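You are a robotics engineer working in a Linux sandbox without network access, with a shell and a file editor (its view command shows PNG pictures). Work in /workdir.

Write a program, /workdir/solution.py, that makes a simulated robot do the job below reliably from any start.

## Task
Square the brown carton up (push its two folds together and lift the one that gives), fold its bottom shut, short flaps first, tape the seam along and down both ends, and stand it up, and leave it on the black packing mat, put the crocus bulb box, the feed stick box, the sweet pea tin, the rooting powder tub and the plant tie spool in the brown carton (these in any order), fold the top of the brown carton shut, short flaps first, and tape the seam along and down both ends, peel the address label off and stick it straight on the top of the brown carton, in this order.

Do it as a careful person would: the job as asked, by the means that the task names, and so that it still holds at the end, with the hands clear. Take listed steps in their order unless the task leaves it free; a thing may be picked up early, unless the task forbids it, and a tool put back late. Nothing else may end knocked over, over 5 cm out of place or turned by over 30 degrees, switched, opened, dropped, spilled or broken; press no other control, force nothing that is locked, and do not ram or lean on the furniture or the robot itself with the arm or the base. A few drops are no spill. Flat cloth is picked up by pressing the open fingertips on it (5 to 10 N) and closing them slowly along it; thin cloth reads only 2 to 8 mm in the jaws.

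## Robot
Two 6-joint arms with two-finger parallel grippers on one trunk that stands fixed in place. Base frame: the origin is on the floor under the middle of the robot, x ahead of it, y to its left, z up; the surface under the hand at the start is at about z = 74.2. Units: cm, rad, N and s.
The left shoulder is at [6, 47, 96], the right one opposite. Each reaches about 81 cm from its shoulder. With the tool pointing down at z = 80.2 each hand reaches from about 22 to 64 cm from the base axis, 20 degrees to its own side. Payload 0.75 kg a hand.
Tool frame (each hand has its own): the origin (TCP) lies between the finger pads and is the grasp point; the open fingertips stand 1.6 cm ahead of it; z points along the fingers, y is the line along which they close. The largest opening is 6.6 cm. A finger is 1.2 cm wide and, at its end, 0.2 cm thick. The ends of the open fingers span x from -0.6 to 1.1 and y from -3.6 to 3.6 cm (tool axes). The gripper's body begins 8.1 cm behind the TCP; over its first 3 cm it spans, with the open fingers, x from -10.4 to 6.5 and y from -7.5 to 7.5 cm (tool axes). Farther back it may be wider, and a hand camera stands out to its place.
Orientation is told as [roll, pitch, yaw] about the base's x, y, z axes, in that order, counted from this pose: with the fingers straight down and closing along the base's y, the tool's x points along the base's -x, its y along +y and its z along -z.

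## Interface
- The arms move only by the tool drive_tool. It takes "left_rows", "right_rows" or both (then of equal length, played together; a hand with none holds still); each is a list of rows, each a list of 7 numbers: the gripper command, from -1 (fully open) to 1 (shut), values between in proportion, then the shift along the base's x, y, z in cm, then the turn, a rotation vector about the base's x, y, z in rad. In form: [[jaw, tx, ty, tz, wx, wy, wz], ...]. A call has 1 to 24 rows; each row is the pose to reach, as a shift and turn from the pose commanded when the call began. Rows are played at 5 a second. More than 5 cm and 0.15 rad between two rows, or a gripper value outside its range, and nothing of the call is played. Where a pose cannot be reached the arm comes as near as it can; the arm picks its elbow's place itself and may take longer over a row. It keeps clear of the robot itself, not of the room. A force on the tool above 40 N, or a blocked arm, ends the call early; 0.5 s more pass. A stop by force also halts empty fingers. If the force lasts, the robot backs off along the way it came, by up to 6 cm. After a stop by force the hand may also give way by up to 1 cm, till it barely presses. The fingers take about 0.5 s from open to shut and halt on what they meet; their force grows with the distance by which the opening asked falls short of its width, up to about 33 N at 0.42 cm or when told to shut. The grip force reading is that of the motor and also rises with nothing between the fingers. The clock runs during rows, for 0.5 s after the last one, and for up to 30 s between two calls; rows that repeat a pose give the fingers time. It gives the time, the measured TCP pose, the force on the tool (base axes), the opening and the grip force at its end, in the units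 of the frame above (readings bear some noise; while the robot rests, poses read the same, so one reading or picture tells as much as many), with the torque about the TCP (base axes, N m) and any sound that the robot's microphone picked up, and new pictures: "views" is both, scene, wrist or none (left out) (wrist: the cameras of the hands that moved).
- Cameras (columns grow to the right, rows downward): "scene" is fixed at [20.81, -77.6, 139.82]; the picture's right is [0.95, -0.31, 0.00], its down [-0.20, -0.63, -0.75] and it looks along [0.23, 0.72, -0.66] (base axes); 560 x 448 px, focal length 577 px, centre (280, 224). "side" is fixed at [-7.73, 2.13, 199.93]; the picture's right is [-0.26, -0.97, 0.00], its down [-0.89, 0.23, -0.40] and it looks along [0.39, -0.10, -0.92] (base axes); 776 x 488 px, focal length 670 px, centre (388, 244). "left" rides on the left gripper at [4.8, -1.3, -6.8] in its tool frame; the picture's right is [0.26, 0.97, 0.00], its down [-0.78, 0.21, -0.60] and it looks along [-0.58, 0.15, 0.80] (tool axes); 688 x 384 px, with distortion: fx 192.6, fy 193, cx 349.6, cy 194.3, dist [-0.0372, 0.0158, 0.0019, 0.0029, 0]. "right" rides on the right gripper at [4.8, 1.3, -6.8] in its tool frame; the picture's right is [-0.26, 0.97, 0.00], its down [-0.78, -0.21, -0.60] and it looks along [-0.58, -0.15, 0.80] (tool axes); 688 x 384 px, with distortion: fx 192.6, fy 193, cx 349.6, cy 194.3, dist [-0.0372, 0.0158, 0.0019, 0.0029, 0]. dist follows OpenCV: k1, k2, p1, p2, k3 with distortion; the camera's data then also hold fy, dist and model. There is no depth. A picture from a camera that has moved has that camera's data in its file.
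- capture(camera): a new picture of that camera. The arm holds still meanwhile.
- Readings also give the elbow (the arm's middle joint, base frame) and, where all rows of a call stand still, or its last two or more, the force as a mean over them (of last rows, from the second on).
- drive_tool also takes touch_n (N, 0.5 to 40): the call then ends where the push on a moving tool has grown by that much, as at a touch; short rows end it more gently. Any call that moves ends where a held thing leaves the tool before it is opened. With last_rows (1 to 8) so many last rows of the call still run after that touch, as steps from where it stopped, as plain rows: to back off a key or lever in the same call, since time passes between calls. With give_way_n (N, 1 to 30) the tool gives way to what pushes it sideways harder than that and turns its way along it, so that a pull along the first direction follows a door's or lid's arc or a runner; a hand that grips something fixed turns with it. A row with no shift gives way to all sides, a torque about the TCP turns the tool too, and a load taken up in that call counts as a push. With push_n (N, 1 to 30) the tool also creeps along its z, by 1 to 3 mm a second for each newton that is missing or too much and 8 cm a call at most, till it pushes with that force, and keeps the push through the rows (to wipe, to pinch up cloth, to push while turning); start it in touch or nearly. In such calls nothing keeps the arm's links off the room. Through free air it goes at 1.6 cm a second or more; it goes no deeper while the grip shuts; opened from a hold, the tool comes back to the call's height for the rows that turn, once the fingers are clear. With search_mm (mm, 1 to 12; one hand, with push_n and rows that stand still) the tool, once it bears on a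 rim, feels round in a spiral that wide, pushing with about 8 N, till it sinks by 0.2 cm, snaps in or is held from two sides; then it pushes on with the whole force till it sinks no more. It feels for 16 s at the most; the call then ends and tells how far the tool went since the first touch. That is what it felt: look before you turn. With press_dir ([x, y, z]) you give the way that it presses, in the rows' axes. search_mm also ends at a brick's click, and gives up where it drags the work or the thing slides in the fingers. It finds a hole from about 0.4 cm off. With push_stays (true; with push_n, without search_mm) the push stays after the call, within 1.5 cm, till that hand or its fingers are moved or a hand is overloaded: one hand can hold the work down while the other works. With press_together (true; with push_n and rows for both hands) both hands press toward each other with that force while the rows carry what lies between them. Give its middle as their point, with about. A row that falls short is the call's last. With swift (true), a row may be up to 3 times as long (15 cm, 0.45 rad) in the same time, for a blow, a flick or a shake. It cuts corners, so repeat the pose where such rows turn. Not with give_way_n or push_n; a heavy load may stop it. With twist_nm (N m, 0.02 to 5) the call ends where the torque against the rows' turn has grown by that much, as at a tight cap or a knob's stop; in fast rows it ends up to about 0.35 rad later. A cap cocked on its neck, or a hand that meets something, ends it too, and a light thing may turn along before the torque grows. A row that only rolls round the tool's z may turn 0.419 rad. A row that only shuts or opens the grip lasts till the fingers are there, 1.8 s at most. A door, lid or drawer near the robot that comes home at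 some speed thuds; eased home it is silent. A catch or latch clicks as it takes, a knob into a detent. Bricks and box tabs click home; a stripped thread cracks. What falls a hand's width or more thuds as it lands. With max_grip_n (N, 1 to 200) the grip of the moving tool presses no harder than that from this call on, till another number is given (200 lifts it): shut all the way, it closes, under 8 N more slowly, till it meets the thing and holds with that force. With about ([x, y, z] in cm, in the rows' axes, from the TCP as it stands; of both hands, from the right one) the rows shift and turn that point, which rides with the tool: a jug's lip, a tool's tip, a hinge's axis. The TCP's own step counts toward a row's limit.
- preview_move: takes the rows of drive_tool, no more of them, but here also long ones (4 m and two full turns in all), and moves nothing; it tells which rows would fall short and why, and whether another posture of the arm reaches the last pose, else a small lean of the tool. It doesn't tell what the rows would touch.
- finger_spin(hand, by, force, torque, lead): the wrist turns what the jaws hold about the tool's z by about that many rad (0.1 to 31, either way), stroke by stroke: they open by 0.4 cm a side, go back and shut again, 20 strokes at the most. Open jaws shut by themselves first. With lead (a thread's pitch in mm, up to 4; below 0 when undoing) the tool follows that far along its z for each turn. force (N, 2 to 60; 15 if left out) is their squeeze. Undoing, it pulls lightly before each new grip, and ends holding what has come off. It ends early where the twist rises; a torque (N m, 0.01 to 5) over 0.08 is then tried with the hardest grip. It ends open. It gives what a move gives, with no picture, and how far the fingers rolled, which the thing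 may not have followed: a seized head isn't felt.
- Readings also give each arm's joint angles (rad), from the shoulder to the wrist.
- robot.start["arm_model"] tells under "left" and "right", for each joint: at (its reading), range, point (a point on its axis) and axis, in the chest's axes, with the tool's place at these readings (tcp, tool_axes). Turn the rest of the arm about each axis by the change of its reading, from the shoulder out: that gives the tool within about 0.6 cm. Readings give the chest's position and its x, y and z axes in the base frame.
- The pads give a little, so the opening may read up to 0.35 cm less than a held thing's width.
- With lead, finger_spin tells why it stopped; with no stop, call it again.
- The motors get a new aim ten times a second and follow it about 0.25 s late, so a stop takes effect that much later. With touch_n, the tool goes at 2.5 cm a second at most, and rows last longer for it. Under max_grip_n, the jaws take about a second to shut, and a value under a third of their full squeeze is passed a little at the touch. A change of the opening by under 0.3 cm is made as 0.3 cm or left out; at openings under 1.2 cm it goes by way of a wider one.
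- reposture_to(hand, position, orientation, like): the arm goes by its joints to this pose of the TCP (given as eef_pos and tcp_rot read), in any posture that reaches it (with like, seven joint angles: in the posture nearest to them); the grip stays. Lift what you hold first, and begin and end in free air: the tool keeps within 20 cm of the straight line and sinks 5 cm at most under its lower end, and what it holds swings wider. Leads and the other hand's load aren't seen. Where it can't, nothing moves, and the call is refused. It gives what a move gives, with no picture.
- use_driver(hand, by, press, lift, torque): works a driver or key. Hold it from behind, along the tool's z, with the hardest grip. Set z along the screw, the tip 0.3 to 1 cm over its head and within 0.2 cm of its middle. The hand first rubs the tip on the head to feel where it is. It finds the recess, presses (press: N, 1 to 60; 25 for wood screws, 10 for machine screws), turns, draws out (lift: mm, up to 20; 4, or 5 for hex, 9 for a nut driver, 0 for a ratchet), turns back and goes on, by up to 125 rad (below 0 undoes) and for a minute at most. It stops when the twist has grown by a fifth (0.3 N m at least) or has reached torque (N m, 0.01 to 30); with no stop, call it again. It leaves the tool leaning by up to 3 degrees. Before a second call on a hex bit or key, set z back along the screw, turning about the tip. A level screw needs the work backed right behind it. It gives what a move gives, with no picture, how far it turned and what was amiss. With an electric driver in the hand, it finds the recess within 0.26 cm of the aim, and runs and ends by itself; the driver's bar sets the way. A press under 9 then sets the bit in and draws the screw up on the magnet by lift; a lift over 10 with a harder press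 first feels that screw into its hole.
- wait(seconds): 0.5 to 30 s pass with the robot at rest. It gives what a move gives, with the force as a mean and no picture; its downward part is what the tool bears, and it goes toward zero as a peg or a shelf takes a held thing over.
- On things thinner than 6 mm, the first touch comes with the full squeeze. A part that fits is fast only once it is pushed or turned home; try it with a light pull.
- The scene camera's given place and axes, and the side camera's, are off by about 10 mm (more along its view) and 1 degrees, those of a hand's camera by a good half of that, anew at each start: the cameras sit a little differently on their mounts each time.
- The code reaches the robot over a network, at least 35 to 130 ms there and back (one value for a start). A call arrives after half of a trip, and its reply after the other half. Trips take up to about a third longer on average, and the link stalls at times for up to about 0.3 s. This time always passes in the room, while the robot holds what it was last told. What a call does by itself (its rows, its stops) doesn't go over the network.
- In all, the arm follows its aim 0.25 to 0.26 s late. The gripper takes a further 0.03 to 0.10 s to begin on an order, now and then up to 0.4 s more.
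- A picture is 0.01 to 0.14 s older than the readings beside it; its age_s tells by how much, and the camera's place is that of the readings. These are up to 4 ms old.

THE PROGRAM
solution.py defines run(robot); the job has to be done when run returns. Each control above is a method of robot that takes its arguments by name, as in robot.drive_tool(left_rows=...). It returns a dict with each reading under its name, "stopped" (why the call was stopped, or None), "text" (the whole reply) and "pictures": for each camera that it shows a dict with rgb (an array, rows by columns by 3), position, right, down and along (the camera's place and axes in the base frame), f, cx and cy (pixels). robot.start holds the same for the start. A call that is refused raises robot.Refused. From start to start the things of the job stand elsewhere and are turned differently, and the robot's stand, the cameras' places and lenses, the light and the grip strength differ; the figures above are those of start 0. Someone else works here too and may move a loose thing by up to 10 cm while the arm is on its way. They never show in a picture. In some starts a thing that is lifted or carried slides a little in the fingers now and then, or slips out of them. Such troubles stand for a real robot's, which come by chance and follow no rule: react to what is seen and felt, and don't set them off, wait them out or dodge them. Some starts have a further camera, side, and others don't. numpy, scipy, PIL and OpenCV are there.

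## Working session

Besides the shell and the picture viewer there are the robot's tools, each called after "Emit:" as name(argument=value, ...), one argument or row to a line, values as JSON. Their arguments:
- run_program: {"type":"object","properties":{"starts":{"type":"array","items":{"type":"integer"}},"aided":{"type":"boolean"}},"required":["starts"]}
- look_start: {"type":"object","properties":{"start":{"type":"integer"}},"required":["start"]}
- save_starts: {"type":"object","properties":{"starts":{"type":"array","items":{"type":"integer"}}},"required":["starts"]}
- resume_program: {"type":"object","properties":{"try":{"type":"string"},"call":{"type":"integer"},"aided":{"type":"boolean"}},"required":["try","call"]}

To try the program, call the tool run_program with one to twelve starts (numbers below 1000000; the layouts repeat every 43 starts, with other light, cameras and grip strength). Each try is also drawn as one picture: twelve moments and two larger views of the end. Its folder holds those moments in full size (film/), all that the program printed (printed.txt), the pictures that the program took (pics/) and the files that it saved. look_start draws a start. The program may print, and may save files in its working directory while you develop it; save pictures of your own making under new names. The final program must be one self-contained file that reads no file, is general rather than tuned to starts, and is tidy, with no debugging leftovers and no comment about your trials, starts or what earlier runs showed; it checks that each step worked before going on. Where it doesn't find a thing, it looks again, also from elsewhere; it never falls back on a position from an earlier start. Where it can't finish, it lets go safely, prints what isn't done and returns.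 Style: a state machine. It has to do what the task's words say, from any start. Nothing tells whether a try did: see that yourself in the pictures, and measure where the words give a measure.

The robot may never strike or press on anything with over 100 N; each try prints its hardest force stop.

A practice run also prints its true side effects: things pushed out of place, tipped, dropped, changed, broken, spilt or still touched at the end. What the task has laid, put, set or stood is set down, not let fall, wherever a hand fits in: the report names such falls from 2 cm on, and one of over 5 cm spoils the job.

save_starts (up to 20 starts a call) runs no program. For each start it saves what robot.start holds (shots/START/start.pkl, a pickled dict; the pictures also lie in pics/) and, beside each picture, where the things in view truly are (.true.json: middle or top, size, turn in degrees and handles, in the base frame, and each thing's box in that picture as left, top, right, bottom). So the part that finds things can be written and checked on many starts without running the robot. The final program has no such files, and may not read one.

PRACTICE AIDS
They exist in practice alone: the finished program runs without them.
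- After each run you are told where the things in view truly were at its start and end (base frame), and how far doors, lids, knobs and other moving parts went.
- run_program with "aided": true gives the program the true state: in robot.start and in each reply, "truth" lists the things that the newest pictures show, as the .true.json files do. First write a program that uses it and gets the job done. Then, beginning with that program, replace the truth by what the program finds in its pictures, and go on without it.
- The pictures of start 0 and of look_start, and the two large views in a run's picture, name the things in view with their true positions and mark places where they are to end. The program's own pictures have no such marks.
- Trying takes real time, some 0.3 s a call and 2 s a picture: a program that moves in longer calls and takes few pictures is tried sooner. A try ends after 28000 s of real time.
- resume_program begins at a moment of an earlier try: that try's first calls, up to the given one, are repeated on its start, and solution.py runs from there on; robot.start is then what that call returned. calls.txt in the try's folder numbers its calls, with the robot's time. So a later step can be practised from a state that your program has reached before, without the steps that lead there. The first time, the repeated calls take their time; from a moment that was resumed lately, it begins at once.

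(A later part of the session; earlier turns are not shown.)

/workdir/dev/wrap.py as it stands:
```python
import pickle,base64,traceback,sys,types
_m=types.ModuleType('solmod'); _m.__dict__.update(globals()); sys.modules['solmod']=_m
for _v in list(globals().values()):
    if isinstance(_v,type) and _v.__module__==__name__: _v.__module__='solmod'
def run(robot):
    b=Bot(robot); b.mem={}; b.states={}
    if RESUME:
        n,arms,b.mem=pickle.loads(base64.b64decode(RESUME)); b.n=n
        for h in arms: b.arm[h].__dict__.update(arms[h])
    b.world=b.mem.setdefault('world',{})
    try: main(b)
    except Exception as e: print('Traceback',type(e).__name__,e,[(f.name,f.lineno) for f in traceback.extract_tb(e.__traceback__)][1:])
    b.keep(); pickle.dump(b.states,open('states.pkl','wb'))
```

```bash
cd /workdir && sed -n 430,860p src/70_job.py
```

```text
        robot.move(right, on_wall(0, -0.3))
        robot.settle(right)
        robot.set_opening(right, 0, rows=2)
        dbg('wall')
        check(0.1 < right.width < 0.8, 'the end wall is not in the hand')
        robot.move(right, *[on_wall(share, -0.2) for share in np.linspace(0, 1, 13)], step=2, touching=True)
        robot.set_opening(right, 4.3)
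        robot.shift(right, 11 * Z)
        carton.pose = vec(*end[:2], CLOSING_YAW, *carton.pose[[3, 5, 4, 7, 6]])
        self.note(carton)
        self.locate(carton)
        return 'pack'

    # ------------------------------------------------------------------------ the goods

    def grips(self, arm, thing, place, need, pitches=PITCHES, rolls=(0,), skip=()):
        """The ways (turn, pitch, roll) for a hand to come down astride a thing there with room to spare, handiest first."""
        ahead = heading(place[:2] - arm.true.shoulder[:2])
        turns = sorted(range(0, 360, 180 if thing.period else 30), key=lambda turn: abs(wrap(place[2] + turn - ahead)))
        for roll, pitch, turn in product(rolls if thing.period else (0,), pitches, turns):
            tip, tool = astride(thing, place, turn, pitch, roll)[:2]
            if all(self.robot.clearance(arm, Goal(tip + up * Z, tool), (thing.name, *skip)) > need for up in (0.6, HOVER)):
                yield turn, pitch, roll

    def plan(self, arm, thing, places):
        """A grip on the thing, and the first of the places where it can be set down with that grip; or None."""
        for need in (0.9, 0.4, 0):
            tried = set()
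            for grip in self.grips(arm, thing, thing.place, need, rolls=ROLLS):
                for place in () if grip[1] in tried else places:
                    for release in self.grips(arm, thing, place, need, grip[1:2]):
                        return grip, place, release
                tried.add(grip[1])

    def hover_over(self, arm, thing, grip):
        """Bring the hand over a thing, with its camera looking at a slant, and see that the thing is still there."""
        robot, before = self.robot, thing.pose
        tip, tool = astride(thing, thing.place, *grip)[:2]
        goals = [Goal(tip + HOVER * Z + share * max(0, 3 + 0.15 * grip[1]) * np.cross(tool[:, 1], -Z), tool) for share in (1, 0.5, 0)]
        robot.travel({arm: next((goal for goal in goals if robot.clearance(arm, goal) > 0.8), goals[-1])})
        views = self.eyes.look(arm.side)
        if not (thing.track(views) or thing.track(views + self.eyes.look(*(name for name in self.eyes.mounts if name != arm.side)))):
            self.look_for(thing)
            raise Failed('the %s is not where it was' % thing.name)
        self.note(thing)
        check(norm((thing.pose - before) * [1, 1, 0.1]) < 2.5, 'the %s has moved' % thing.name)

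    def pick_up(self, arm, thing, grip):
        """Look at the thing from just above, take it and lift it."""
        robot = self.robot
        self.hover_over(arm, thing, grip)
        tip, tool = astride(thing, thing.place, *grip)[:2]
        robot.move(arm, (tip + 4 * Z, tool), (tip + 3 * Z,))
        robot.settle(arm)
        robot.move(arm, (tip,), step=1)
        robot.settle(arm, within=0.35, times=1)
        good_dbg('astride %s' % (grip,), arm, thing)
        check(arm.at[2] - tip[2] < 1, 'a finger has landed on the %s' % thing.name)
        robot.set_opening(arm, 0, rows=2)
        self.in_hand = arm, thing, (tip, tool)
        self.check_grip()
        del robot.room[thing.name]
        ends = np.outer([-1, 0, 1], np.cross(tool[:, 1], Z)) * (thing.size[0] - thing.size[1]) / 2
        arm.carried = np.c_[(thing.centre + ends - tip) @ tool + TIP, np.full(3, thing.size[1] / 2 + 0.2)]
        robot.move(arm, (tip + HOVER * Z,), step=2)
        good_dbg('lifted', arm, thing)

    def check_grip(self):
        arm, thing, _ = self.in_hand
        check(-0.8 < arm.width - thing.size[1] < 0.6, 'the %s is not in the hand' % thing.name)

    def set_down(self, tip, tool, up=HOVER, width=None):
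        """Carry the thing in the hand to above its place, lower it, let go and draw back."""
        robot, (arm, thing, _) = self.robot, self.in_hand
        robot.travel({arm: Goal(tip + up * Z, tool, 0)}, speed=0.8)
        if width is None:
            self.check_grip()
        robot.move(arm, (tip + 2.5 * Z,), step=2.5)
        robot.settle(arm)
        robot.move(arm, (tip + 0.1 * Z,), step=0.8, touching=True)
        good_dbg('set', arm, thing)
        if width is None:
            self.check_grip()
            check(arm.at[2] - tip[2] < 2, 'the %s does not go down to its place' % thing.name)
        robot.set_opening(arm, min(FULL_WIDTH, arm.width + 1.2), rows=2)
        self.in_hand = None
        arm.empty_hand()
        robot.move(arm, (tip + 3 * Z - 1.5 * tool[:, 1] * tool[2, 1],), step=1.5, touching=True)
        robot.move(arm, (tip + up * Z,), opening=FULL_WIDTH)
        good_dbg('left', arm, thing)

    def bring(self, arm, thing, places):
        """Move a thing to the first of the places that will do. False if the arm has no way to."""
        plan = self.plan(arm, thing, places)
        if plan:
            grip, place, release = plan
            self.park(self.robot.other(arm))
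            self.pick_up(arm, thing, grip)
            self.set_down(*astride(thing, place, *release)[:2])
            thing.pose, thing.base = place[:3], place[3]
            self.note(thing)
        return bool(plan)

    def look_for(self, thing):
        """Look all over the bench for one of the goods."""
        robot, views = self.robot, []
        for pose in (SURVEY[k] for k in (7, 4, 0, 5, 3, 1)):
            goals = {arm: survey_goal(arm, *pose) for arm in robot.arms}
            robot.travel({arm: goal for arm, goal in goals.items() if robot.clearance(arm, goal) > 2})
            views += self.eyes.look(*(SIGN if views else self.eyes.mounts))
            for thing.base in sorted({thing.base, TABLE_Z}, reverse=True) if len(views) > 5 else ():
                if self.see(thing, views):
                    return
        raise Failed('the %s is not to be seen' % thing.name)

    def keep_out(self):
        """Where no goods may stand: round the carton's spot, and where goods pass from hand to hand."""
        return [Solid(at_height(self.spot, TABLE_Z), (33, 33, 20), round=True),
                Solid(self.stage, (13, 13, 20), round=True)]

    def is_in_the_way(self, thing):
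        robot, zones = self.robot, self.keep_out()[:1 if thing is self.goods[0] else 2]
        if any(thing.solid().distance(at_height(zone.centre, thing.centre[2])) < zone.half[0] for zone in zones):
            return True
        others = [name for name in robot.room if name != thing.name]
        if self.carton.flat and max(robot.clearance(self.left, self.at_fold(self.left, self.carton.pose, 0, 0.9, lean), others)
                                    for lean in (2, 14)) < -0.2:
            return True
        robot.room['open carton'] = Carton(UPRIGHT_RIM, (*self.spot[:2], CLOSING_YAW, 0, 0, 0, SPLAYED, SPLAYED)).solid()
        hemmed_in = not any(self.grips(self.left, thing, thing.place, 0.3, rolls=ROLLS[:3], skip=[other.name for other in self.goods]))
        del robot.room['open carton']
        return hemmed_in

    def free_places(self, thing, shunned):
        """Places to the left of the mat that are clear of everything and far from the shunned things, the nearest first."""
        x, y = self.mat.pose[:2]
        solids = Solids(self.keep_out() + [other.solid() for other in self.goods if other is not thing]
                        + [Solid(other.centre, (2 * NEAR - 10, 2 * NEAR - 10, 20), round=True) for other in shunned])
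        places = [vec(px, py, heading(vec(px, py) - self.left.true.shoulder[:2]), TABLE_Z)
                  for px in np.arange(x - 9, x + 19, 3) for py in np.arange(max(y + 31, 12), 50, 3)]
        places = [place for place in places if solids.distance(at_height(place, TABLE_Z + 1)) > thing.size[0] / 2 + 3.5]
        return sorted(places, key=lambda place: norm(place[:2] - thing.pose[:2]))

    def move_aside(self, thing, shunned=()):
        """Bring a thing to a free place; the right hand passes it on by way of the flat carton."""
        x, y = self.carton.pose[:2]
        return (self.bring(self.left, thing, self.free_places(thing, shunned))
                or self.carton.flat and thing.base == TABLE_Z
                and self.bring(self.right, thing, [vec(x - 3, min(y + 12, 0), yaw, MAT_Z + 1.1) for yaw in (90, 60)]))

    def clear_round(self, thing):
        """Move aside one of the goods that hem a thing in."""
        gaps = {other: norm(other.centre - thing.centre) for other in self.goods if other is not thing}
        check(any(self.move_aside(other, [thing]) for other in sorted(gaps, key=gaps.get) if gaps[other] < NEAR),
              'no hand gets at the %s' % thing.name)

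    def make_room(self):
        """Move aside the goods that will be in the way, or that no hand will get at once the carton stands."""
        in_the_way = sorted(filter(self.is_in_the_way, self.goods), key=lambda thing: (-thing.base, -thing.pose[1]))
        if not in_the_way:
            return 'square_up' if self.carton.flat else 'pack'
        if not any(map(self.move_aside, in_the_way)):
            self.clear_round(in_the_way[0])
        return 'make_room'

    def pack(self):
        """Put the next of the goods into the carton: the left hand brings it near, the right one puts it in."""
        robot, right, carton, thing = self.robot, self.right, self.carton, self.goods[0]
        pitches = (-15, -10, -20, -5, -25)
        grip = next(self.grips(right, thing, thing.place, 0.3, pitches), None)
        if grip is None:
            places = [vec(*(self.stage[:2] + way), yaw, TABLE_Z) for way in product((0, 2), (0, 2, -2, 4)) for yaw in (65, 50, 80)]
            places = [place for place in places if any(self.grips(right, thing, place, 0.9, pitches))]
            if not self.bring(self.left, thing, places):
                self.clear_round(thing)
            return 'pack'
        self.locate(carton)
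        self.park(self.left)
        self.pick_up(right, thing, grip)
        across, up, roll = SLOTS[thing.name]
        slot = vec(*carton.at(0, across)[:2], carton.pose[2], FLOOR_Z + up)
        self.set_down(*astride(thing, slot, 0, grip[1], roll)[:2], up=20 - up)
        self.goods.pop(0)
        return 'pack' if self.goods else 'fold_short_flaps'

    # ------------------------------------------------------------------------ taping

    def rolling_up(self):
        """Stops for the roller's lower end while the gun, which is too heavy to lift flat, rolls upright on it."""
        lying, upright = frame(-Z, self.gun.axes[:, 0]), gun_tool(CLOSING_YAW, 10)
        shares = np.linspace(self.handle_roll() / 87, 1, 16)
        tools = [between((ZERO, lying), (ZERO, upright), share)[1] for share in shares]
        aside = np.clip(35 + self.gun.pose[1] - self.carton.pose[1], 0, 6) * np.clip(4 * (shares - shares[0]), 0, 1)
        return [(at_height(self.gun.pose, TABLE_Z + 0.1 + 1.2 * norm(tool[:2, 2])) - way * Y, tool)
                for tool, way in zip(tools, aside)]

    def handle_roll(self):
        """By how much the hand must roll at the gun's handle for the forearm to stay within its range."""
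        def spare(roll):
            return min(0.05, margin(self.right.true.inverse(*self.at_handle(roll=roll), bend=-1)))
        return max((10.5, 12, 14, 16, 18), key=spare)

    def at_handle(self, up=0.0, ahead=0.0, roll=None):
        axes, roll = self.gun.axes, (roll or self.handle_roll()) + 0.3 * up
        return at_height(self.gun.pose, 76 + up) + axes @ vec(ahead - 18.6, 3.36, 0), axes @ about(X, roll) @ frame(-Z, X)

    def bend_right_wrist(self, bend):
        """Swing the wrist over to its other bend, at a place with free air all round."""
        tools = {1: DOWN, -1: about(X, 20) @ frame(-Z, X)}
        for place in (vec(36, -48, 95), vec(34, -54, 98), vec(38, -52, 101)):
            if self.right.bend != bend:
                self.robot.travel({self.right: Goal(place, tools[-bend], self.right.opening, ZERO)})
                with suppress(Failed):
                    self.robot.reposture(self.right, place, tools[bend], bend)
        check(self.right.bend == bend, 'the right wrist does not swing over')

    def hover_over_gun(self):
        for up in (17, 21, 15, 19):
            before = self.gun.pose
            self.robot.travel({self.right: Goal(*self.at_handle(up, 4), FULL_WIDTH, ZERO)})
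            views = self.eyes.look('right')
            seen = self.gun.track(views) or self.see(self.gun, views + self.eyes.look('scene'))
            self.note(self.gun)
            if seen and norm((self.gun.pose - before) * [1, 1, 0.2]) < 3:
                return
        raise Failed('the tape gun is not to be seen')

    def take_gun(self):
        robot, right = self.robot, self.right
        self.bend_right_wrist(-1)
        self.hover_over_gun()
        robot.move(right, self.at_handle(6), opening=4.3)
        robot.move(right, self.at_handle(), step=1.2)
        robot.settle(right)
        robot.set_opening(right, 0, rows=2)
        dbg('gun')
        self.in_hand = right, self.gun, None
        check(1.6 < right.width < 3.3, 'the tape gun is not in the hand')
        del robot.room[self.gun.name]
        right.point, right.load = ROLLER + 2.9 * Z, (0.002, GUN_MIDDLE)
        robot.move(right, *self.rolling_up(), touching=True)
        right.load, right.carried = (0.005, GUN_MIDDLE), GUN_BALLS
        robot.shift(right, 4.7 * Z)
        dbg('up')
        check(abs(right.width - 2.1) < 0.3, 'the tape gun sits askew in the hand')

    def put_gun_back(self):
        robot, right = self.robot, self.right
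        stops = self.rolling_up()[::-1]
        robot.travel({right: Goal(stops[0][0] + 6.7 * Z, stops[0][1], 0, ROLLER + 2.9 * Z)})
        robot.move(right, (stops[0][0] + 1.2 * Z,), step=1.5)
        right.load = (0.002, GUN_MIDDLE)
        robot.move(right, *stops, touching=True)
        right.empty_hand()
        right.point = ZERO
        robot.move(right, self.at_handle(), step=1, touching=True)
        robot.set_opening(right, 4.3, rows=2)
        self.in_hand = None
        self.note(self.gun)
        robot.move(right, self.at_handle(7))
        self.bend_right_wrist(1)

    def tape_seam(self):
        """Roll the tape up one end wall, along the seam and down the other wall, where the blade cuts it."""
        robot, left, right, carton = self.robot, self.left, self.right, self.carton

        def roller(s, up, tilt, along=0.0, down=0.0):
            return carton.at(s, 0, up), gun_tool(carton.pose[2], tilt), along * carton.e - down * Z

        def roll(*steps, touching=True):
            robot.move(right, *[roller(*step) for step in steps], step=1, touching=touching)
            gun_dbg(carton)

        robot.sounds = ''
        robot.travel({right: Goal(*roller(15, -5.3, -10)[:2], 0, ROLLER)})
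        robot.settle(right)
        gun_dbg(carton)
        roll((12.7, -5.3, -10), (12.6, -5.3, -10, -4))
        for up in (3, 4, 5):
            roll((12.6, 1.2, -10, -4), (12.3, up, -10, -2, -1))
            roll((10.2, up - 0.1, -10, -1, -1))
            if right.width < 2.3:
                break
        roll((9.4, 1.9, -10, 0, 3), (8.5, 1.8, -10, 0, 8), (2.5, 1.8, -5, 0, 8))
        check(right.width < 2.3 and norm(right.at - right.wanted) < 2, 'the roller does not get round the corner')
        robot.move(left, (None, None, ZERO), (left.wanted + 3 * Z - carton.e,))
        side, hold = azimuth(carton.pose[2] + 125), carton.at(1, 4, 0.55)
        robot.travel({left: Goal(hold + 10 * (side + Z), leaning(side, 58, -Z), 0)})
        roll((-3.5, 1.8, 10, 0, 8), (-9.5, 1.8, 45, 0, 8))
        robot.move(left, (hold + 1.5 * Z,))
        robot.move(left, (hold, None, -16 * Z), touching=True)
        roll((-11.6, 1.7, 54, 0, 5), (-13.1, 1, 57, 0, 2), (-13.5, -0.3, 59), (-13.1, -1, 59))
        roll((-12.5, -1.3, 59, 4), (-12.5, -4.6, 59, 4))
        for up, tilt in ((-5, 54), (-5.4, 49), (-5.8, 44), (-6.2, 39)):
            roll((-12.5, up, tilt, 4))
        roll((-15.5, -6.4, 35), (-18, -6.4, 29), (-18, 5, 23), touching=False)
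        check('snap' in robot.sounds, 'the tape is not cut')

    # ------------------------------------------------------------------------ the label

    def slide_over(self):
        """Take the carton between both hands and slide it to the left of the mat, out of the way to the label."""
        robot, carton = self.robot, self.carton
        self.locate(carton)
        start, end = carton.pose[:3], vec(*self.mat.pose[:2], 0) + vec(-1, 11, 15)

        def on_wall(arm, share, force=0.0, out=0.0, up=0.0):
            x, y, yaw = start + (end - start) * [share ** 2, share ** 2, share * (2 - share)]
            along, side = azimuth(yaw), azimuth(yaw - 90 * SIGN[arm.side])
            return (vec(x, y, carton.rim - 2.5 + up) + (8.4 + out) * side - 4 * along,
                    leaning(unit(side - along), 34 - 16 * share, side) if arm is self.left else leaning(side, 26, side), -force * side)

        robot.travel({arm: Goal(*on_wall(arm, 0, 0, 3, 4)[:2], 0 if arm is self.left else FULL_WIDTH) for arm in robot.arms})
        steps = ([(0, 0, 2.5, 1), (0, 0, 0.7), (0, 2)] + [(share, 10) for share in np.linspace(0, 1, 14)]
                 + [(1, 2), (1, 0, 1), (1, 0, 3, 1), (1, 0, 5, 6)])
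        robot.move_both(lambda arm: [on_wall(arm, *step) for step in steps], touching=True, step=9)
        carton.pose[:3] = end
        self.note(carton)
        self.locate(carton)
        check(norm((carton.pose[:3] - end) * [0.8, 1, 0.2]) < 3.5, 'the carton did not slide along')
        return 'put_label_on'

    def put_label_on(self):
        """Peel the label off by its free end, lay it along the seam, pin it with the left hand and let go."""
        robot, left, right, carton, label = self.robot, self.left, self.right, self.carton, self.label
        self.locate(label, [right])
        self.bend_right_wrist(-1)
        ahead = label.axes[:, 0]
        pinch = at_height(label.centre - 3.6 * ahead, label.base + label.size[2] - 0.15)
        tool = max((label_tool(label.pose[2], dip) for dip in (22, 28, 34)),
                   key=lambda tool: min(0.8, robot.clearance(right, Goal(pinch - 2 * ahead, tool, 3), ['feeder', 'label'])))
        robot.travel({right: Goal(pinch - 5 * ahead + Z, tool, 3), left: self.on_label(3, 8, 8, 0)})
        robot.move(right, (pinch - 2.5 * ahead,), step=1.5)
        robot.settle(right)
        robot.move(right, (pinch,), step=0.7, touching=True)
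        robot.set_opening(right, 0, rows=2)
        good_dbg('pinched', right, label, 'right')
        robot.move(right, *[(pinch - back * ahead + up * Z,) for back, up in ((6, 6), (10, 9), (10, 14))], step=0.8)
        good_dbg('peeled', right, label, 'right', 'scene')
        right.carried = LABEL_BALLS
        robot.travel({right: Goal(carton.at(-1.5, 0, 12), label_tool(carton.pose[2]), 0)}, speed=0.5)
        robot.move(right, (carton.at(-1.5, 0, 8.4),), step=1.5)
        robot.settle(right)
        good_dbg('over', right, label, 'right', 'left')
        check(not label.track(self.eyes.look('scene')), 'the label is still on its feeder')
        robot.rows_per_call = 8
        robot.move(right, *[(carton.at(s, 0, up),) for s, up in ((-1.5, 5.4), (-2.6, 3.4), (-3.4, 1.6))], step=0.7)
        good_dbg('laid', right, label, 'left')
        robot.move(left, self.on_label(3, 0, 2.5)[:2])
        robot.move(left, (carton.at(3, 0, 0.5),), (None, None, -8 * Z), step=1, touching=True)
        robot.set_opening(right, 1.3, rows=2)
        right.empty_hand()
        robot.move(right, (carton.at(-8.4, 0, 1.6),), step=0.6, touching=True)
        robot.move(right, (carton.at(-12, 0, 8),), (carton.at(-14, -5, 14),))
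        good_dbg('out', right, label, 'left')
        label.pose, label.base = carton.pose[:3].copy(), carton.rim + 0.4 - label.size[2]
        return 'press_label'

    def on_label(self, s, n, up, opening=3.2):
        carton = self.carton
        return Goal(carton.at(s, n, up), leaning(carton.n, 42, -carton.n), opening)

    def press_label(self):
        """Dab the label down all over with the left fingertips."""
        robot, left, carton, label = self.robot, self.left, self.carton, self.label
        robot.move(left, (None, None, ZERO), (left.wanted + 2 * Z,))
        robot.move(left, self.on_label(3, 0, 3)[:2], opening=3.2)
        before = label.centre
        for along, across in product((3.2, -3.2), (0, 2.7, -2.7)):
            place = at_height(before, carton.rim + 0.5) + label.axes @ vec(along, across, 0)
            robot.move(left, (place + 2 * Z,), (place,), (None, None, -8 * Z), step=1.5, touching=True)
            robot.move(left, (None, None, ZERO), (place + 2.5 * Z,), step=1.5)
            good_dbg('dab', left, label)
        self.locate(label, [left])
        check(norm(label.centre - before) < 1.3, 'the label is not pressed down all over')
        check(abs(wrap(label.pose[2] - carton.pose[2], 180)) < 8, 'the label is not straight')
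        return 'done'

    # ------------------------------------------------------------------------ troubles

    def draw_back(self, arm):
        """Bring a hand out of touch, the way it came and up."""
        if not self.in_hand or self.in_hand[0] is not arm:
            self.robot.set_opening(arm, max(arm.width, 4))
        for way in (2 * Z - arm.tool[:, 2], Z, -arm.tool[:, 2]):
            try:
                return self.robot.shift(arm, unit(way) * np.clip(97 - arm.wanted[2], 0.1, 12), step=1.5)
            except Failed:
                continue

    def free_hands(self):
        """Draw the hands back, and put what one of them holds back where it was."""
        for arm in self.robot.arms:
            self.draw_back(arm)
        if self.in_hand:
            arm, thing, taken = self.in_hand
            if thing is self.gun and arm.width > 1:
                self.put_gun_back()
            elif arm.width > 1:
                self.set_down(*taken, width=arm.width)
            self.in_hand = None
            arm.empty_hand()
            self.note(thing)
        if self.label.base == TABLE_Z:
            self.bend_right_wrist(1)

    def step(self, state):
        """Run a state and give the next one. After a trouble, free the hands and try again."""
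        for self.attempt in range(TRIES):
            try:
                return getattr(self, state)()
            except Failed as trouble:
                print('%s: %s' % (state, trouble))
            for _ in range(2):
                with suppress(Failed):
                    self.free_hands()
                    break
        raise Failed('it did not work in %d tries' % TRIES)


def run(robot):
    job, state = Job(robot), 'survey'
    try:
        while state != 'done':
            state = job.step(state)
    except (Failed, robot.Refused) as trouble:
        print('Not done: %s and all after it (%s).' % (state.replace('_', ' '), trouble))
```

```bash
cd /workdir && cat tmp/x1.py tmp/x2.py; cat mk; ls runs 2>/dev/null | tail -5; ls
```

```text
def x_prep(self):
    self.fold_long_flaps(); self.locate(self.carton,[self.right]); self.take_gun()
    return 'x_tape'
def x_tape(self):
    self.tape_seam(); self.put_gun_away()
    return 'x_look'
def x_look(self):
    robot,c=self.robot,self.carton; ims=[]
    for arm,s in ((self.right,1),(self.left,-1))[bool(self.in_hand):]:
        t=c.at(11.3*s,0,-3); goals=[]
        for dip,turn,roll,d in product((30,45,20),(0,30,-30),(-X,-Z,Y,-Y,X),(20,25)):
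            sight=-(s*azimuth(c.pose[2]+turn)*cos(dip)+Z*sin(dip))
            g=Goal(t-d*sight,frame(sight,roll)@about(Y,15),point=self.eyes.mounts[arm.side][0])
            if robot.clearance(arm,g)>1.5: goals.append(g); break
        if not goals: print('no view',s); continue
        robot.travel({arm:goals[0]}); v=self.eyes.look(arm.side)[0]
        u,w=v.pixels(t[None])[0].astype(int); im=cv2.copyMakeBorder(v.rgb[:,:,::-1].copy(),200,200,200,200,0)
        ims.append(cv2.resize(im[w+110:w+290,u+110:u+290],(400,400),interpolation=cv2.INTER_CUBIC))
    cv2.imwrite('ends.png',np.hstack(ims))
    return 'done'
def tools(self):
    robot, left, right, carton = self.robot, self.left, self.right, self.carton
    def roller(s, up, tilt, along=0.0, down=0.0, yaw=0.0):
        return carton.at(s, 0, up), gun_tool(carton.pose[2]+yaw, tilt), along * carton.e - down * Z
    def roll(*steps, touching=True, step=1):
        robot.move(right, *[roller(*st) for st in steps], step=step, touching=touching)
        gun_dbg(carton)
    return robot, left, right, carton, roller, roll
def x_start(self):
    robot, left, right, carton, roller, roll = tools(self)
    robot.travel({right: Goal(*roller(15, -5.3, -10)[:2], 0, ROLLER)})
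    for tilt,f,yaw in TRIALS:
        print('trial',tilt,f,yaw); robot.sounds=''
        try:
            robot.move(right,roller(14.5,-5.3,tilt,0,0,yaw)); robot.settle(right)
            roll((12.7,-5.3,tilt,0,0,yaw),(12.6,-5.3,tilt,-f,0,yaw))
            roll((12.6,-0.5,tilt,-f,0,yaw))
            if 'rip' in robot.sounds: break
            robot.move(right,roller(14.5,-0.5,tilt,0,0,yaw))
        except Unreachable as e: print(e)
    return 'done'
def x_new(self):
    robot, left, right, carton, roller, roll = tools(self)
    robot.sounds=''
    robot.travel({right: Goal(*roller(15, -2.7, -61)[:2], 0, ROLLER)})
    robot.settle(right); gun_dbg(carton)
    roll((12.8,-2.7,-61),(12.7,-2.7,-61,-4))
    roll((12.7,1.6,-61,-4))
    roll((12.5,3.8,-50,-2,-1))
    roll((11.5,3.7,-35,-1,-1),(9.2,3.2,-25,-1,-1))
    roll((8.2,1.9,-20,0,3),(7.3,1.8,-15,0,8),(2.5,1.8,-5,0,8))
    robot.move(left, (None, None, ZERO), (left.wanted + 3 * Z - carton.e,))
    side, hold = azimuth(carton.pose[2] + 125), carton.at(1, 4, 0.55)
    robot.travel({left: Goal(hold + 10 * (side + Z), leaning(side, 58, -Z), 0)})
    roll((-3.5, 1.8, 10, 0, 8), (-9.5, 1.8, 45, 0, 8))
    robot.move(left, (hold + 1.5 * Z,))
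    robot.move(left, (hold, None, -16 * Z), touching=True)
    roll((-11.6, 1.7, 56, 0, 5), (-13.1, 1, 61, 0, 2), (-13.5, -0.3, FAR), (-13.1, -1, FAR))
    roll((-12.7, -1.3, FAR, FF))
    roll((-12.7, -5, FAR, FF))
    for up, tilt in ((-5.2, 56), (-5.4, 49), (-5.8, 44), (-6.2, 39)):
        roll((-12.5, up, tilt, 4))
    roll((-15.5, -6.4, 35), (-18, -6.4, 29), (-18, 5, 23), touching=False)
    self.put_gun_away()
    return 'x_look'
def x_a(self):
    robot, left, right, carton, roller, roll = tools(self)
    robot.travel({right: Goal(*roller(15, -2.7, -61)[:2], 0, ROLLER)})
    robot.settle(right)
    roll((12.8,-2.7,-61),(12.7,-2.7,-61,-4),(12.7,1.6,-61,-4))
    roll((12.5,3.8,-50,-2,-1),(11.5,3.7,-35,-1,-1),(9.2,3.2,-25,-1,-1))
    roll((8.2,1.9,-20,0,3),(7.3,1.8,-15,0,8),(2.5,1.8,-5,0,8))
    robot.move(left, (None, None, ZERO), (left.wanted + 3 * Z - carton.e,))
    side, hold = azimuth(carton.pose[2] + 125), carton.at(1, 4, 0.55)
    robot.travel({left: Goal(hold + 10 * (side + Z), leaning(side, 58, -Z), 0)})
    roll((-3.5, 1.8, 10, 0, 8), (-9.5, 1.7, 25, 0, 8))
    robot.move(left, (hold + 1.5 * Z,))
    robot.move(left, (hold, None, -16 * Z), touching=True)
    return 'x_b'
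def x_b(self):
    robot, left, right, carton, roller, roll = tools(self)
    for st in STEPS: roll(st)
    roll((-15.5, -6.4, 35), (-18, -6.4, 29), (-18, 5, 23), touching=False)
    robot.move(right,roller(-12,12,0),roller(10,12,0))
    robot.move(left, (None, None, ZERO), (left.wanted + 6 * carton.n + 5 * Z,))
    return 'x_look'
def x_dab(self):
    robot, left, right, carton, roller, roll = tools(self)
    robot.travel({right: Goal(*roller(15, -3.8, -10)[:2], 0, ROLLER)})
    for tilt,f in TRIALS:
        print('trial',tilt,f); robot.sounds=''
        robot.move(right,roller(14,-3.6,tilt)); robot.settle(right)
        p,t,F=roller(12.6,-3.6,tilt,-f)
        robot.play({right:[(0,p-t@ROLLER,t,F)]}); gun_dbg(carton)
        if 'rip' in robot.sounds: break
    return 'done'
def x_dabs(self):
    robot, left, right, carton, roller, roll = tools(self)
    def dab(s,up,tilt,off,f):
        robot.move(right,roller(s+off,up,tilt),touching=True)
        p,t,F=roller(s,up,tilt,f)
        robot.play({right:[(0,p-t@ROLLER,t,F)]}); gun_dbg(carton)
        robot.move(right,roller(s+off,up,tilt),touching=True)
    robot.travel({right: Goal(*roller(15, -3.8, -10)[:2], 0, ROLLER)}); robot.settle(right)
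    for up in UP1: dab(12.6,up,-10,1.5,-5)
    roll((14.1,3.5,-10),(S0,3.5,-10))
    roll((S0, 1.8, -10, 0, 8), (2.5, 1.8, -5, 0, 8))
    robot.move(left, (None, None, ZERO), (left.wanted + 3 * Z - carton.e,))
    side, hold = azimuth(carton.pose[2] + 125), carton.at(1, 4, 0.55)
    robot.travel({left: Goal(hold + 10 * (side + Z), leaning(side, 58, -Z), 0)})
    roll((-3.5, 1.8, 10, 0, 8), (-9, 1.7, 25, 0, 8))
    robot.move(left, (hold + 1.5 * Z,))
    robot.move(left, (hold, None, -16 * Z), touching=True)
    roll((-12.3,1.4,30,0,6),(-13.6,1.0,36,0,5),(-14.4,0.2,50))
    for up in UP2: dab(-12.6,up,60,-1.7,4)
    roll((-19, -4, 45), (-22, 5, 23), touching=False)
    self.put_gun_away()
    return 'x_look'
def x_f(self):
    robot, left, right, carton = self.robot, self.left, self.right, self.carton
    def roller(s, up, tilt, along=0.0, down=0.0, n=0.0, yaw=0.0):
        return carton.at(s, n, up), gun_tool(carton.pose[2]+yaw, tilt), along * carton.e - down * Z
    def roll(*steps, touching=True, step=1):
        robot.move(right, *[roller(*st) for st in steps], step=step, touching=touching); gun_dbg(carton)
    for n in (-1,-1.5,-2,-2.5,-3,1,1.5,2,2.5,3):
        robot.move(right,roller(-9,3,10),roller(-9,3,10,0,0,n),roller(-9,1.9,10,0,6,n),touching=True); print('n',n); roll((-5,1.9,10,0,6,n),(-9,1.9,10,0,6,n))
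    return 'done'
#!/usr/bin/env python3
# mk [-r RUN[,RUN] STATE[:k]|CALL] [NAME=value ...] [files...]
import sys,pickle,os,py_compile,glob
os.chdir('/workdir'); a=sys.argv[1:]; res={}
if a and a[0]=='-r':
    for run in sorted(r for p in a[1].split(',') for r in glob.glob('runs/%s*'%p)):
        if not os.path.exists(run+'/states.pkl'): continue
        S=pickle.load(open(run+'/states.pkl','rb')); name,_,k=a[2].partition(':')
        hits=[n for n,v in S.items() if v[0]==name or str(n)==name]
        if len(hits)>int(k or 0): n=hits[int(k or 0)]; res[S[n][1]]=S[n][2]; print(run[5:],n,end='; ')
    a=a[3:]
opt=dict(STOP=None,FIRST=None,SIDE=False,QUIET=False,DUMP=False,ARMS='lr',FLAPS='')
for x in a:
    if '=' in x: k,v=x.split('=',1); opt[k]=int(v) if v.isdigit() else v
src=''.join(open(f).read() for f in sorted(glob.glob('src/*.py'))+[x for x in a if '=' not in x])
src+='\n'+''.join('%s=%r\n'%kv for kv in opt.items())+'RESUME=%r\n'%res+open('dev2/wrap.py').read()
open('solution.py','w').write(src); py_compile.compile('solution.py',doraise=True)
121_start81
122_start81
123_start81
124_start81
125_start81
__pycache__
cal
dev
dev2
dry
mk
pics
runs
shots
solution.py
src
start0
tmp
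tools
```

```bash
cd /workdir && cat dev2/wrap.py; cat src/20_arms.py; cat tmp/x2.py
```

```text
# ======== development wrapper
import pickle,base64,traceback,sys,types,zlib,time
np.set_printoptions(suppress=True,linewidth=220,precision=1)
_m=types.ModuleType('solmod'); sys.modules['solmod']=_m
TIMES=[]
class Link:
    def __init__(s,r,n=0):
        s.r=r; s.n=n; s.start=dict(r.start); s.Refused=r.Refused; s.truth=r.start.get('truth') or []; s.clock=r.start['clock']; s.last=r.start; s.known={}
        if not SIDE and 'pictures' in s.start: s.start['pictures']={k:v for k,v in s.start['pictures'].items() if k!='side'}
    def __getattr__(s,name):
        if name.startswith('__'): raise AttributeError(name)
        def f(**kw):
            t0=time.time(); c0=s.clock
            try: rep=getattr(s.r,name)(**kw)
            finally: TIMES.append((s.n+1,name,round(c0,1),round(time.time()-t0,1)))
            s.n+=1; s.clock=rep.get('clock',s.clock)
            if 'left_eef_pos' in rep: s.last=rep
            s.truth=rep.get('truth') or s.truth
            if rep.get('stopped'): print('  #%d STOP'%s.n,str(rep['stopped'])[:110])
            for k in rep:
                if 'out of reach' in k: print('  #%d REACH'%s.n,k[:5],str(rep[k])[:150])
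            if rep.get('heard'): print('  #%d heard'%s.n,str(rep['heard']).replace('rip, ','r')[:80])
            return rep
        return f
    def __reduce__(s): return (int,())
def T(name):
    for t in LINK.truth:
        if t['name']==name: return t
def carton_truth():
    o=[]
    for t in LINK.truth:
        n=t['name']
        if n=='brown carton': o.append('_%s y%.0f t%.0f'%(vec(*t['centre']),t['yaw'],t['tilt']))
        elif 'now' in t and (not FLAPS or 'wall' in n or FLAPS in n): o.append('%s%d'%(''.join(w[0] for w in n.split()[2:]),t['now']))
    return ' '.join(sorted(o))
def dbg(tag='',*cams):
    for c in cams: LINK.capture(camera=c)
    if QUIET: return
    print('#%d'%LINK.n,tag,*['%s%s F%s w%.1f'%(a.side[0],a.at-a.wanted,np.round(LINK.last[a.side+'_contact_force']).astype(int),a.width) for a in JOB.robot.arms if a.side[0] in ARMS],carton_truth())
def good_dbg(tag,arm,thing,*cams):
    if QUIET>1: return
    for c in cams[:0 if QUIET else 9]: LINK.capture(camera=c)
    t=T(thing.name); c=JOB.carton; s=''
    if t:
        d=vec(*t['centre'])-arm.at; s='rel%s z%.1f yaw%.0f tilt%.0f'%(d,t['centre'][2],t['yaw'],t['tilt'])
        if hasattr(c,'rim'): k=vec(*t['centre'])-c.at(); s+=' sn%s'%vec(k@c.e,k@c.n)
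    print('#%d'%LINK.n,tag,arm.side[0],arm.at-arm.wanted,'w%.2f'%arm.width,s)
def gun_dbg(carton,cam='scene'):
    if QUIET: return
    LINK.capture(camera=cam); R=JOB.right; e,n,c=carton.e,carton.n,carton.at(); d=R.at-c; g=T('red tape gun'); tr=''
    if g:
        v=vec(*g['handles'][0])-g['centre']; th=np.degrees(np.arctan2(-v@e,v[2]))-10.2; p=g['centre']+gun_tool(carton.pose[2],th)@vec(14.15,5.05,0)-c; w=unit(v); side=np.degrees(np.arcsin(w@n)); tr=vec(p@e,p@n-15*(w@n),p[2],th,side,g['yaw'],g['tilt'])
    print('#%d'%LINK.n,vec(d@e,d@n,d[2]),'true',tr,'F',np.round(np.array(LINK.last['right_contact_force'])@carton.axes).astype(int),'w%.2f'%R.width,true_carton(carton))
def true_carton(carton):
    t=T('brown carton')
    if not t: return ''
    e=azimuth(t['yaw']); c=vec(*t['centre'])-7.67*np.cross(Z,e)*(1 if carton.rim<90 else -1); d=c-carton.at()
    return 'carton off %s'%vec(d@carton.e,d@carton.n,wrap(t['yaw']-carton.pose[2],180))
def overlay(views,shapes,name):
    ims=[]
    for v in views:
        im=v.rgb[:,:,::-1].copy(); im[~v.open]=im[~v.open]*0.7+np.array([60,0,0]); pts=[]
        for faces in shapes:
            for P in faces[0]:
                for a,b in zip(P,np.roll(P,1,0)):
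                    L=a+(b-a)*np.linspace(0,1,8)[:,None]; L=L[v.homogeneous(L)[:,2]>1]
                    if len(L)>1:
                        uv=v.pixels(L); uv=uv[np.abs(uv).max(1)<3000]; pts.append(uv)
                        if len(uv)>1: cv2.polylines(im,[(uv*16).astype(np.int32)],False,(0,0,255),1,cv2.LINE_AA,4)
        c=np.median(np.vstack(pts),0) if pts else np.array([300,200]); x=int(np.clip(c[0]-190,0,im.shape[1]-380)); y=int(np.clip(c[1]-170,0,im.shape[0]-340))
        ims.append(im[y:y+340,x:x+380])
    cv2.imwrite(name,np.hstack(ims))
_track=Thing.track
def track(s,views,guess=None,spread=1.0,**k):
    g=vec(*(s.pose if guess is None else guess)); _r=s.refine; Q=[]
    def refine(*a,**kw): Q.append(_r(*a,**kw)); return Q[-1]
    s.refine=refine
    try: ok=_track(s,views,guess,spread,**k)
    finally: del s.refine
    if STATE!='survey':
        p,q=Q[-1]; print('#%d see %s'%(LINK.n,s.name),p,'q%.1f'%q,'moved %.1f'%norm((p-g)[:2]),(true_carton(s) if hasattr(s,'rim') else '')+carton_truth() if s.name=='carton' else T(s.name) and (T(s.name)['centre'],T(s.name).get('yaw'),T(s.name).get('tilt')))
        overlay(views,s.shapes(p[None]),'fit%03d_%s.png'%(LINK.n,s.name.split()[0]))
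        if DUMP:
            for v in views: v.colours=None
            pickle.dump((views,s,g,p,LINK.truth),open('fit%03d.pkl'%LINK.n,'wb'))
    return ok
Thing.track=track
_m.__dict__.update(globals())
for _v in list(globals().values()):
    if isinstance(_v,type) and _v.__module__==__name__: _v.__module__='solmod'
def key_of(rep): return tuple(np.round([rep['clock'],*rep['left_eef_pos'],*rep['right_eef_pos']],1))
def run(robot):
    global LINK,JOB,STATE
    stdout=sys.stdout; sys.stdout=open('log.txt','w',buffering=1)
    states={}; LINK=Link(robot); STATE='survey'; t0=time.time()
    if robot.start['clock']>0.5:
        key=min(RESUME,key=lambda k:sum(abs(a-b)*w for a,b,w in zip(k,key_of(robot.start),[0.1]+[1]*6)))
        assert abs(key[0]-robot.start['clock'])<15,'wrong call'
        LINK.n,STATE,JOB=pickle.loads(zlib.decompress(base64.b64decode(RESUME[key]))); JOB.robot.link=LINK; STATE=FIRST or STATE
    else: JOB=Job(LINK)
    try:
        while True:
            states[LINK.n]=(STATE,key_of(dict(LINK.last,clock=LINK.clock)),base64.b64encode(zlib.compress(pickle.dumps((LINK.n,STATE,JOB)))).decode())
            if STATE=='done' or (STATE==STOP and len(states)>1): break
            print('== #%d t%.0f r%.0f'%(LINK.n,LINK.clock,time.time()-t0),STATE)
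            STATE=globals()[STATE](JOB) if STATE.startswith('x_') else JOB.step(STATE) if hasattr(JOB,'step') else getattr(JOB,STATE)()
    except Exception as e: print('Traceback',type(e).__name__,e,[(f.name,f.lineno) for f in traceback.extract_tb(e.__traceback__)][1:])
    print('end #%d t%.0f real %.0f'%(LINK.n,LINK.clock,time.time()-t0)); pickle.dump(states,open('states.pkl','wb')); pickle.dump((t0,time.time(),TIMES),open('times.pkl','wb'))
    sys.stdout.close(); sys.stdout=stdout
    print(time.strftime('%H:%M:%S',time.gmtime(t0)),*[l[:150] for l in open('log.txt') if not l.startswith(('#','==','  #'))],sep=' ',end='')
# ---------------------------------------------------------------------------- arm control

STIFFNESS = vec(86, 265, 227, 70, 75, 15)                   # of the joints, N m / rad
FRICTION = {'left': vec(.0051, .0098, .0083, .0025, .0022, .006),       # by which they trail, rad
            'right': vec(.0062, .0062, .0098, .0025, .0022, .003)}
SAG = {'left': vec(.007, .002, .009, .001), 'right': vec(.0005, -.0005, .006, .0027)}
SOFTNESS = vec(1, 1, 1, 3.3, 3, 3)
ROW_SHIFT, ROW_TURN = 4.9, 0.147

Goal = namedtuple('Goal', 'place tool opening point', defaults=(FULL_WIDTH, TIP))


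class Arm:
    """One arm: where it truly is, where it should be, and the command that brings it there.

    The arm is built a little differently from what the robot is told, sags, and trails by friction.
    All poses here are true ones; only `aim`, the pose last commanded, is in the robot's own terms.
    """

    def __init__(self, side, reply):
        self.side = side
        self.told, self.true = Linkage(side), Linkage(side)
        self.bias = np.zeros(6)         # what is left of the trailing, learned in free air
        self.drift = np.zeros(6)        # the way each joint last went, -1 to 1
        self.point = TIP                # of the tool: places and forces are told for it
        self.empty_hand()
        self.read(reply)
        self.opening = self.width
        self.restart()

    def empty_hand(self):
        self.load, self.carried = (0.0, ZERO), np.zeros((0, 4))

    def read(self, reply):
        def reading(name):
            return np.array(reply[self.side + '_' + name], float)
        tool = Rotation.from_euler('xyz', reading('tcp_rot')).as_matrix() @ DOWN
        coarse = np.delete(reading('joint angles'), 2)
        fine = self.told.inverse(reading('eef_pos'), tool, coarse)
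        self.q = fine if fine is not None and norm(fine - coarse) < 0.05 else coarse
        self.p, self.tool = self.true.forward(self.q)
        self.width, self.grip = float(reading('gripper_width')), float(reading('gripper_force'))
        self.push = norm(reading('contact_force'))

    def restart(self, aim=None):
        """Go on from where the arm stands, under a command that may be only roughly known."""
        self.aim, self.unsure = aim or self.told.forward(self.q), aim is None
        self.goal, self.goal_q, self.force = (self.p, self.tool), self.q.copy(), ZERO
        self.drift = np.zeros(6)

    def correct(self, change):
        """Take in a change of the joints' offsets and of the shoulder's place and axes."""
        true = self.true
        true.offset, true.shoulder = true.offset + change[:6], true.shoulder + change[6:9]
        true.axes = rotation(change[9:]) @ true.axes
        (self.p, self.tool), self.goal = true.forward(self.q), true.forward(self.goal_q)

    def learn(self):
        """Put down to the model whatever the arm, resting in free air, is off its goal."""
        error = self.q - self.goal_q
        if self.unsure:
            self.aim = self.told.forward(self.told.inverse(*self.aim, self.q) + error)
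        else:
            self.bias = self.bias + error
        self.goal_q, self.unsure = self.q.copy(), False

    @property
    def bend(self):
        return np.sign(self.goal_q[4])

    @property
    def at(self):
        return self.p + self.tool @ self.point

    @property
    def wanted(self):
        return self.goal[0] + self.goal[1] @ self.point

    def posture(self, p, tool, bend=None):
        q = self.true.posture(p, tool, bend or self.bend, spare=0.012)
        if q is None:
            raise Unreachable('the %s arm cannot reach %s' % (self.side, p.round()))
        return q

    def sag(self, q):
        p, tool, axes, places = self.true.chain(q)
        masses = np.array([places[2], places[3], places[3] + 10 * tool[:, 2],
                           places[3] + 10 * tool[:, 0], p + tool @ self.load[1]])
        levers = (np.cross(masses[:, None] - places, -Z) * axes).sum(2) / 30
        levers[0, 2:] = levers[1, 3:] = 0
        return SOFTNESS * (np.r_[SAG[self.side], self.load[0]] @ levers)

    def line(self, *stops, step=3.0, opening=None):
        """Rows (opening, TCP, axes, force) that lead the tool's point straight through the stops.

        A stop is (place, axes, force); what is None or left out stays as it was.
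        """
        opening = self.opening if opening is None else opening
        old, point, rows = (self.wanted, self.goal[1], self.force), self.point, []
        for stop in stops:
            new = [was if now is None else now for was, now in zip(old, (*stop, None, None))]
            turn = norm(rotvec_of(new[1] @ old[1].T))
            count = int(max((norm(new[0] - old[0]) + turn * norm(point)) / step, turn / 0.1,
                            norm(new[2] - old[2]) / 4) - 1e-6) + 1
            for share in np.arange(1, count + 1) / count:
                place, tool = between(old, new, share)
                rows.append((opening, place - tool @ point, tool, old[2] + (new[2] - old[2]) * share))
            old = new
        return rows

    def commands(self, rows):
        """For each row the pose to command, and the arm's state after it."""
        q, drift, bias, result = self.goal_q, self.drift, self.bias, []
        for opening, p, tool, force in rows:
            last, q = q, self.true.inverse(p, tool, q)
            if margin(q) < 0:
                raise Unreachable('the %s arm cannot reach %s' % (self.side, p.round()))
            drift = np.clip(drift + (q - last) / 0.0015, -1, 1)
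            bias = bias * np.exp(-norm(q - last) / 1.2)
            press = self.true.jacobian(q, self.point)[:3].T @ force / 100 / STIFFNESS
            aim = self.told.forward(q - bias - self.sag(q) + FRICTION[self.side] * drift + press)
            result.append(dict(aim=aim, opening=opening, goal=(p, tool), goal_q=q, drift=drift, bias=bias,
                               force=force))
        return result


class Robot:
    """The two arms, moved in true coordinates."""

    def __init__(self, link):
        self.link = link
        self.left, self.right = self.arms = [Arm(side, link.start) for side in SIGN]
        self.room = {}                  # obstacles by name
        self.rows_per_call = 24
        self.sounds = ''

    def other(self, arm):
        return self.left if arm is self.right else self.right

    def call(self, control, **arguments):
        try:
            reply = getattr(self.link, control)(**arguments)
        except self.link.Refused as refusal:
            reply = self.link.wait(seconds=0.5)
            for arm in self.arms:
                arm.read(reply)
                arm.restart()
            raise Failed('a call was refused (%s)' % refusal)
        if 'left_eef_pos' in reply:
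            for arm in self.arms:
                arm.read(reply)
        self.sounds += str(reply.get('heard') or '')
        return reply

    def play(self, paths, free=()):
        """Play rows on one or both arms. `free` names those that end in free air."""
        length = max(map(len, paths.values()))
        plans = [arm.commands(rows + rows[-1:] * (length - len(rows))) for arm, rows in paths.items()]
        steps, last = [], [arm.aim for arm in paths]
        for states in zip(*plans):
            count = 1 + int(max(max(norm(state['aim'][0] - was[0]) / ROW_SHIFT,
                                    norm(rotvec_of(state['aim'][1] @ was[1].T)) / ROW_TURN)
                                for state, was in zip(states, last)))
            steps += [[dict(state, aim=between(was, state['aim'], k / count)) for state, was in zip(states, last)]
                      for k in range(1, count + 1)]
            last = [state['aim'] for state in states]
        for first in range(0, len(steps), self.rows_per_call):
            batch = dict(zip(paths, zip(*steps[first:first + self.rows_per_call])))
            reply = self.call('drive_tool', **{arm.side + '_rows': [
                [self.jaw(state['opening']), *(state['aim'][0] - arm.aim[0]).tolist(),
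                 *rotvec_of(state['aim'][1] @ arm.aim[1].T).tolist()] for state in states]
                for arm, states in batch.items()})
            for arm, states in batch.items():
                vars(arm).update(states[-1])
            if reply['stopped'] or any('out of reach' in key for key in reply):
                for arm in paths:
                    arm.restart()
                raise Failed('an arm was stopped (%s)' % (reply['stopped'] or 'out of reach'))
        for arm in free:
            arm.learn()

    @staticmethod
    def jaw(opening):
        return float(np.clip(1 - 2 * opening / FULL_WIDTH, -1, 1))

    def move(self, arm, *stops, touching=False, **options):
        """Lead one hand through the stops; see Arm.line."""
        self.play({arm: arm.line(*stops, **options)}, free=() if touching else [arm])

    def move_both(self, stops, touching=False, **options):
        """Lead both hands through their stops, which the function `stops` gives for an arm."""
        self.play({arm: arm.line(*stops(arm), **options) for arm in self.arms}, free=() if touching else self.arms)

    def shift(self, arm, way, **options):
        self.move(arm, (arm.wanted + way, None, ZERO), **options)

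    def settle(self, *arms, within=0.12, times=2):
        """Correct what the arms, in free air, are still off their goals."""
        for _ in range(times):
            off = [arm for arm in arms if norm(arm.at - arm.wanted) > within]
            if off:
                self.play({arm: [(arm.opening, *arm.goal, arm.force)] for arm in off}, free=off)

    def feel(self, arms, way, reach):
        """Lead the hands on in small steps till each, having begun to move, is held back."""
        going = set()
        for _ in range(int(reach / 0.2)):
            before = {arm: arm.at for arm in arms}
            self.play({arm: arm.line((arm.wanted + 0.2 * way,)) for arm in arms})
            progress = {arm: (arm.at - before[arm]) @ way for arm in arms}
            arms = [arm for arm in arms
                    if progress[arm] > 0.07 or (arm.wanted - arm.at) @ way < (0.2 if arm in going else 0.6)]
            going.update(arm for arm in arms if progress[arm] > 0.12)
            if not arms:
                return
        raise Failed('a hand feels nothing where it should')

    def set_opening(self, arm, opening, rows=1):
        arm.opening = opening
        if self.call('drive_tool', **{arm.side + '_rows': [[self.jaw(opening), 0, 0, 0, 0, 0, 0]] * rows})['stopped']:
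            arm.restart()

    def wait(self, seconds):
        self.call('wait', seconds=seconds)

    def reposture(self, arm, p, tool, bend):
        """Swing the arm by its joints to a pose, with the wrist bent the given way."""
        q = arm.posture(p, tool, bend)
        aim = arm.told.forward(q - arm.sag(q))
        self.call('reposture_to', hand=arm.side, position=aim[0].tolist(), like=np.insert(q, 2, 0).tolist(),
                  orientation=Rotation.from_matrix(aim[1] @ DOWN).as_euler('xyz').tolist())
        arm.restart(aim)
        arm.bias = arm.q - q

    def planner(self, arm, opening, other_q=None, skip=()):
        other = self.other(arm)
        other_q = other.goal_q if other_q is None else other_q
        return Planner(arm.true, np.vstack([hand_balls(opening), arm.carried]),
                       [solid for name, solid in self.room.items() if name not in skip],
                       arm_balls(other.true, other_q, np.vstack([hand_balls(other.width), other.carried])))

    def clearance(self, arm, goal, skip=()):
        """How far the arm would be from all obstacles at a goal; far below zero if that is out of reach."""
        q = arm.true.posture(goal.place - goal.tool @ goal.point, goal.tool, arm.bend)
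        return -99.0 if q is None else self.planner(arm, goal.opening, skip=skip).clearance([q])[0, :-1].min()

    def travel(self, goals, skip=(), speed=1.0, gap=2.0):
        """Bring hands to {arm: Goal} round all obstacles, together where that is safe."""
        paths, balls, ends = {}, [], {}
        for arm, (place, tool, opening, point) in goals.items():
            ends[arm], arm.point = arm.posture(place - tool @ point, tool), point
            planner = self.planner(arm, max(arm.width, opening), ends.get(self.other(arm)), skip)
            way = timed(arm.true, planner.route(arm.goal_q, ends[arm], gap), speed)
            paths[arm] = [(opening, *arm.true.forward(q), ZERO) for q in way]
            balls.append([arm_balls(arm.true, q, planner.hand) for q in way])
        together = False
        if len(balls) == 2:
            gaps = [ball_gap(*(b[min(k, len(b) - 1)] for b in balls)) for k in range(max(map(len, balls)))]
            together = min(gaps) > min(4, gaps[0] - 0.2, gaps[-1] - 0.2)
        for part in [paths] if together else [{arm: rows} for arm, rows in paths.items()]:
            self.play(part, free=part)


def x_f(self):
    robot, left, right, carton = self.robot, self.left, self.right, self.carton
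    def roller(s, up, tilt, along=0.0, down=0.0, n=0.0, yaw=0.0):
        return carton.at(s, n, up), gun_tool(carton.pose[2]+yaw, tilt), along * carton.e - down * Z
    def roll(*steps, touching=True, step=1):
        robot.move(right, *[roller(*st) for st in steps], step=step, touching=touching); gun_dbg(carton)
    for n in (-1,-1.5,-2,-2.5,-3,1,1.5,2,2.5,3):
        robot.move(right,roller(-9,3,10),roller(-9,3,10,0,0,n),roller(-9,1.9,10,0,6,n),touching=True); print('n',n); roll((-5,1.9,10,0,6,n),(-9,1.9,10,0,6,n))
    return 'done'
```

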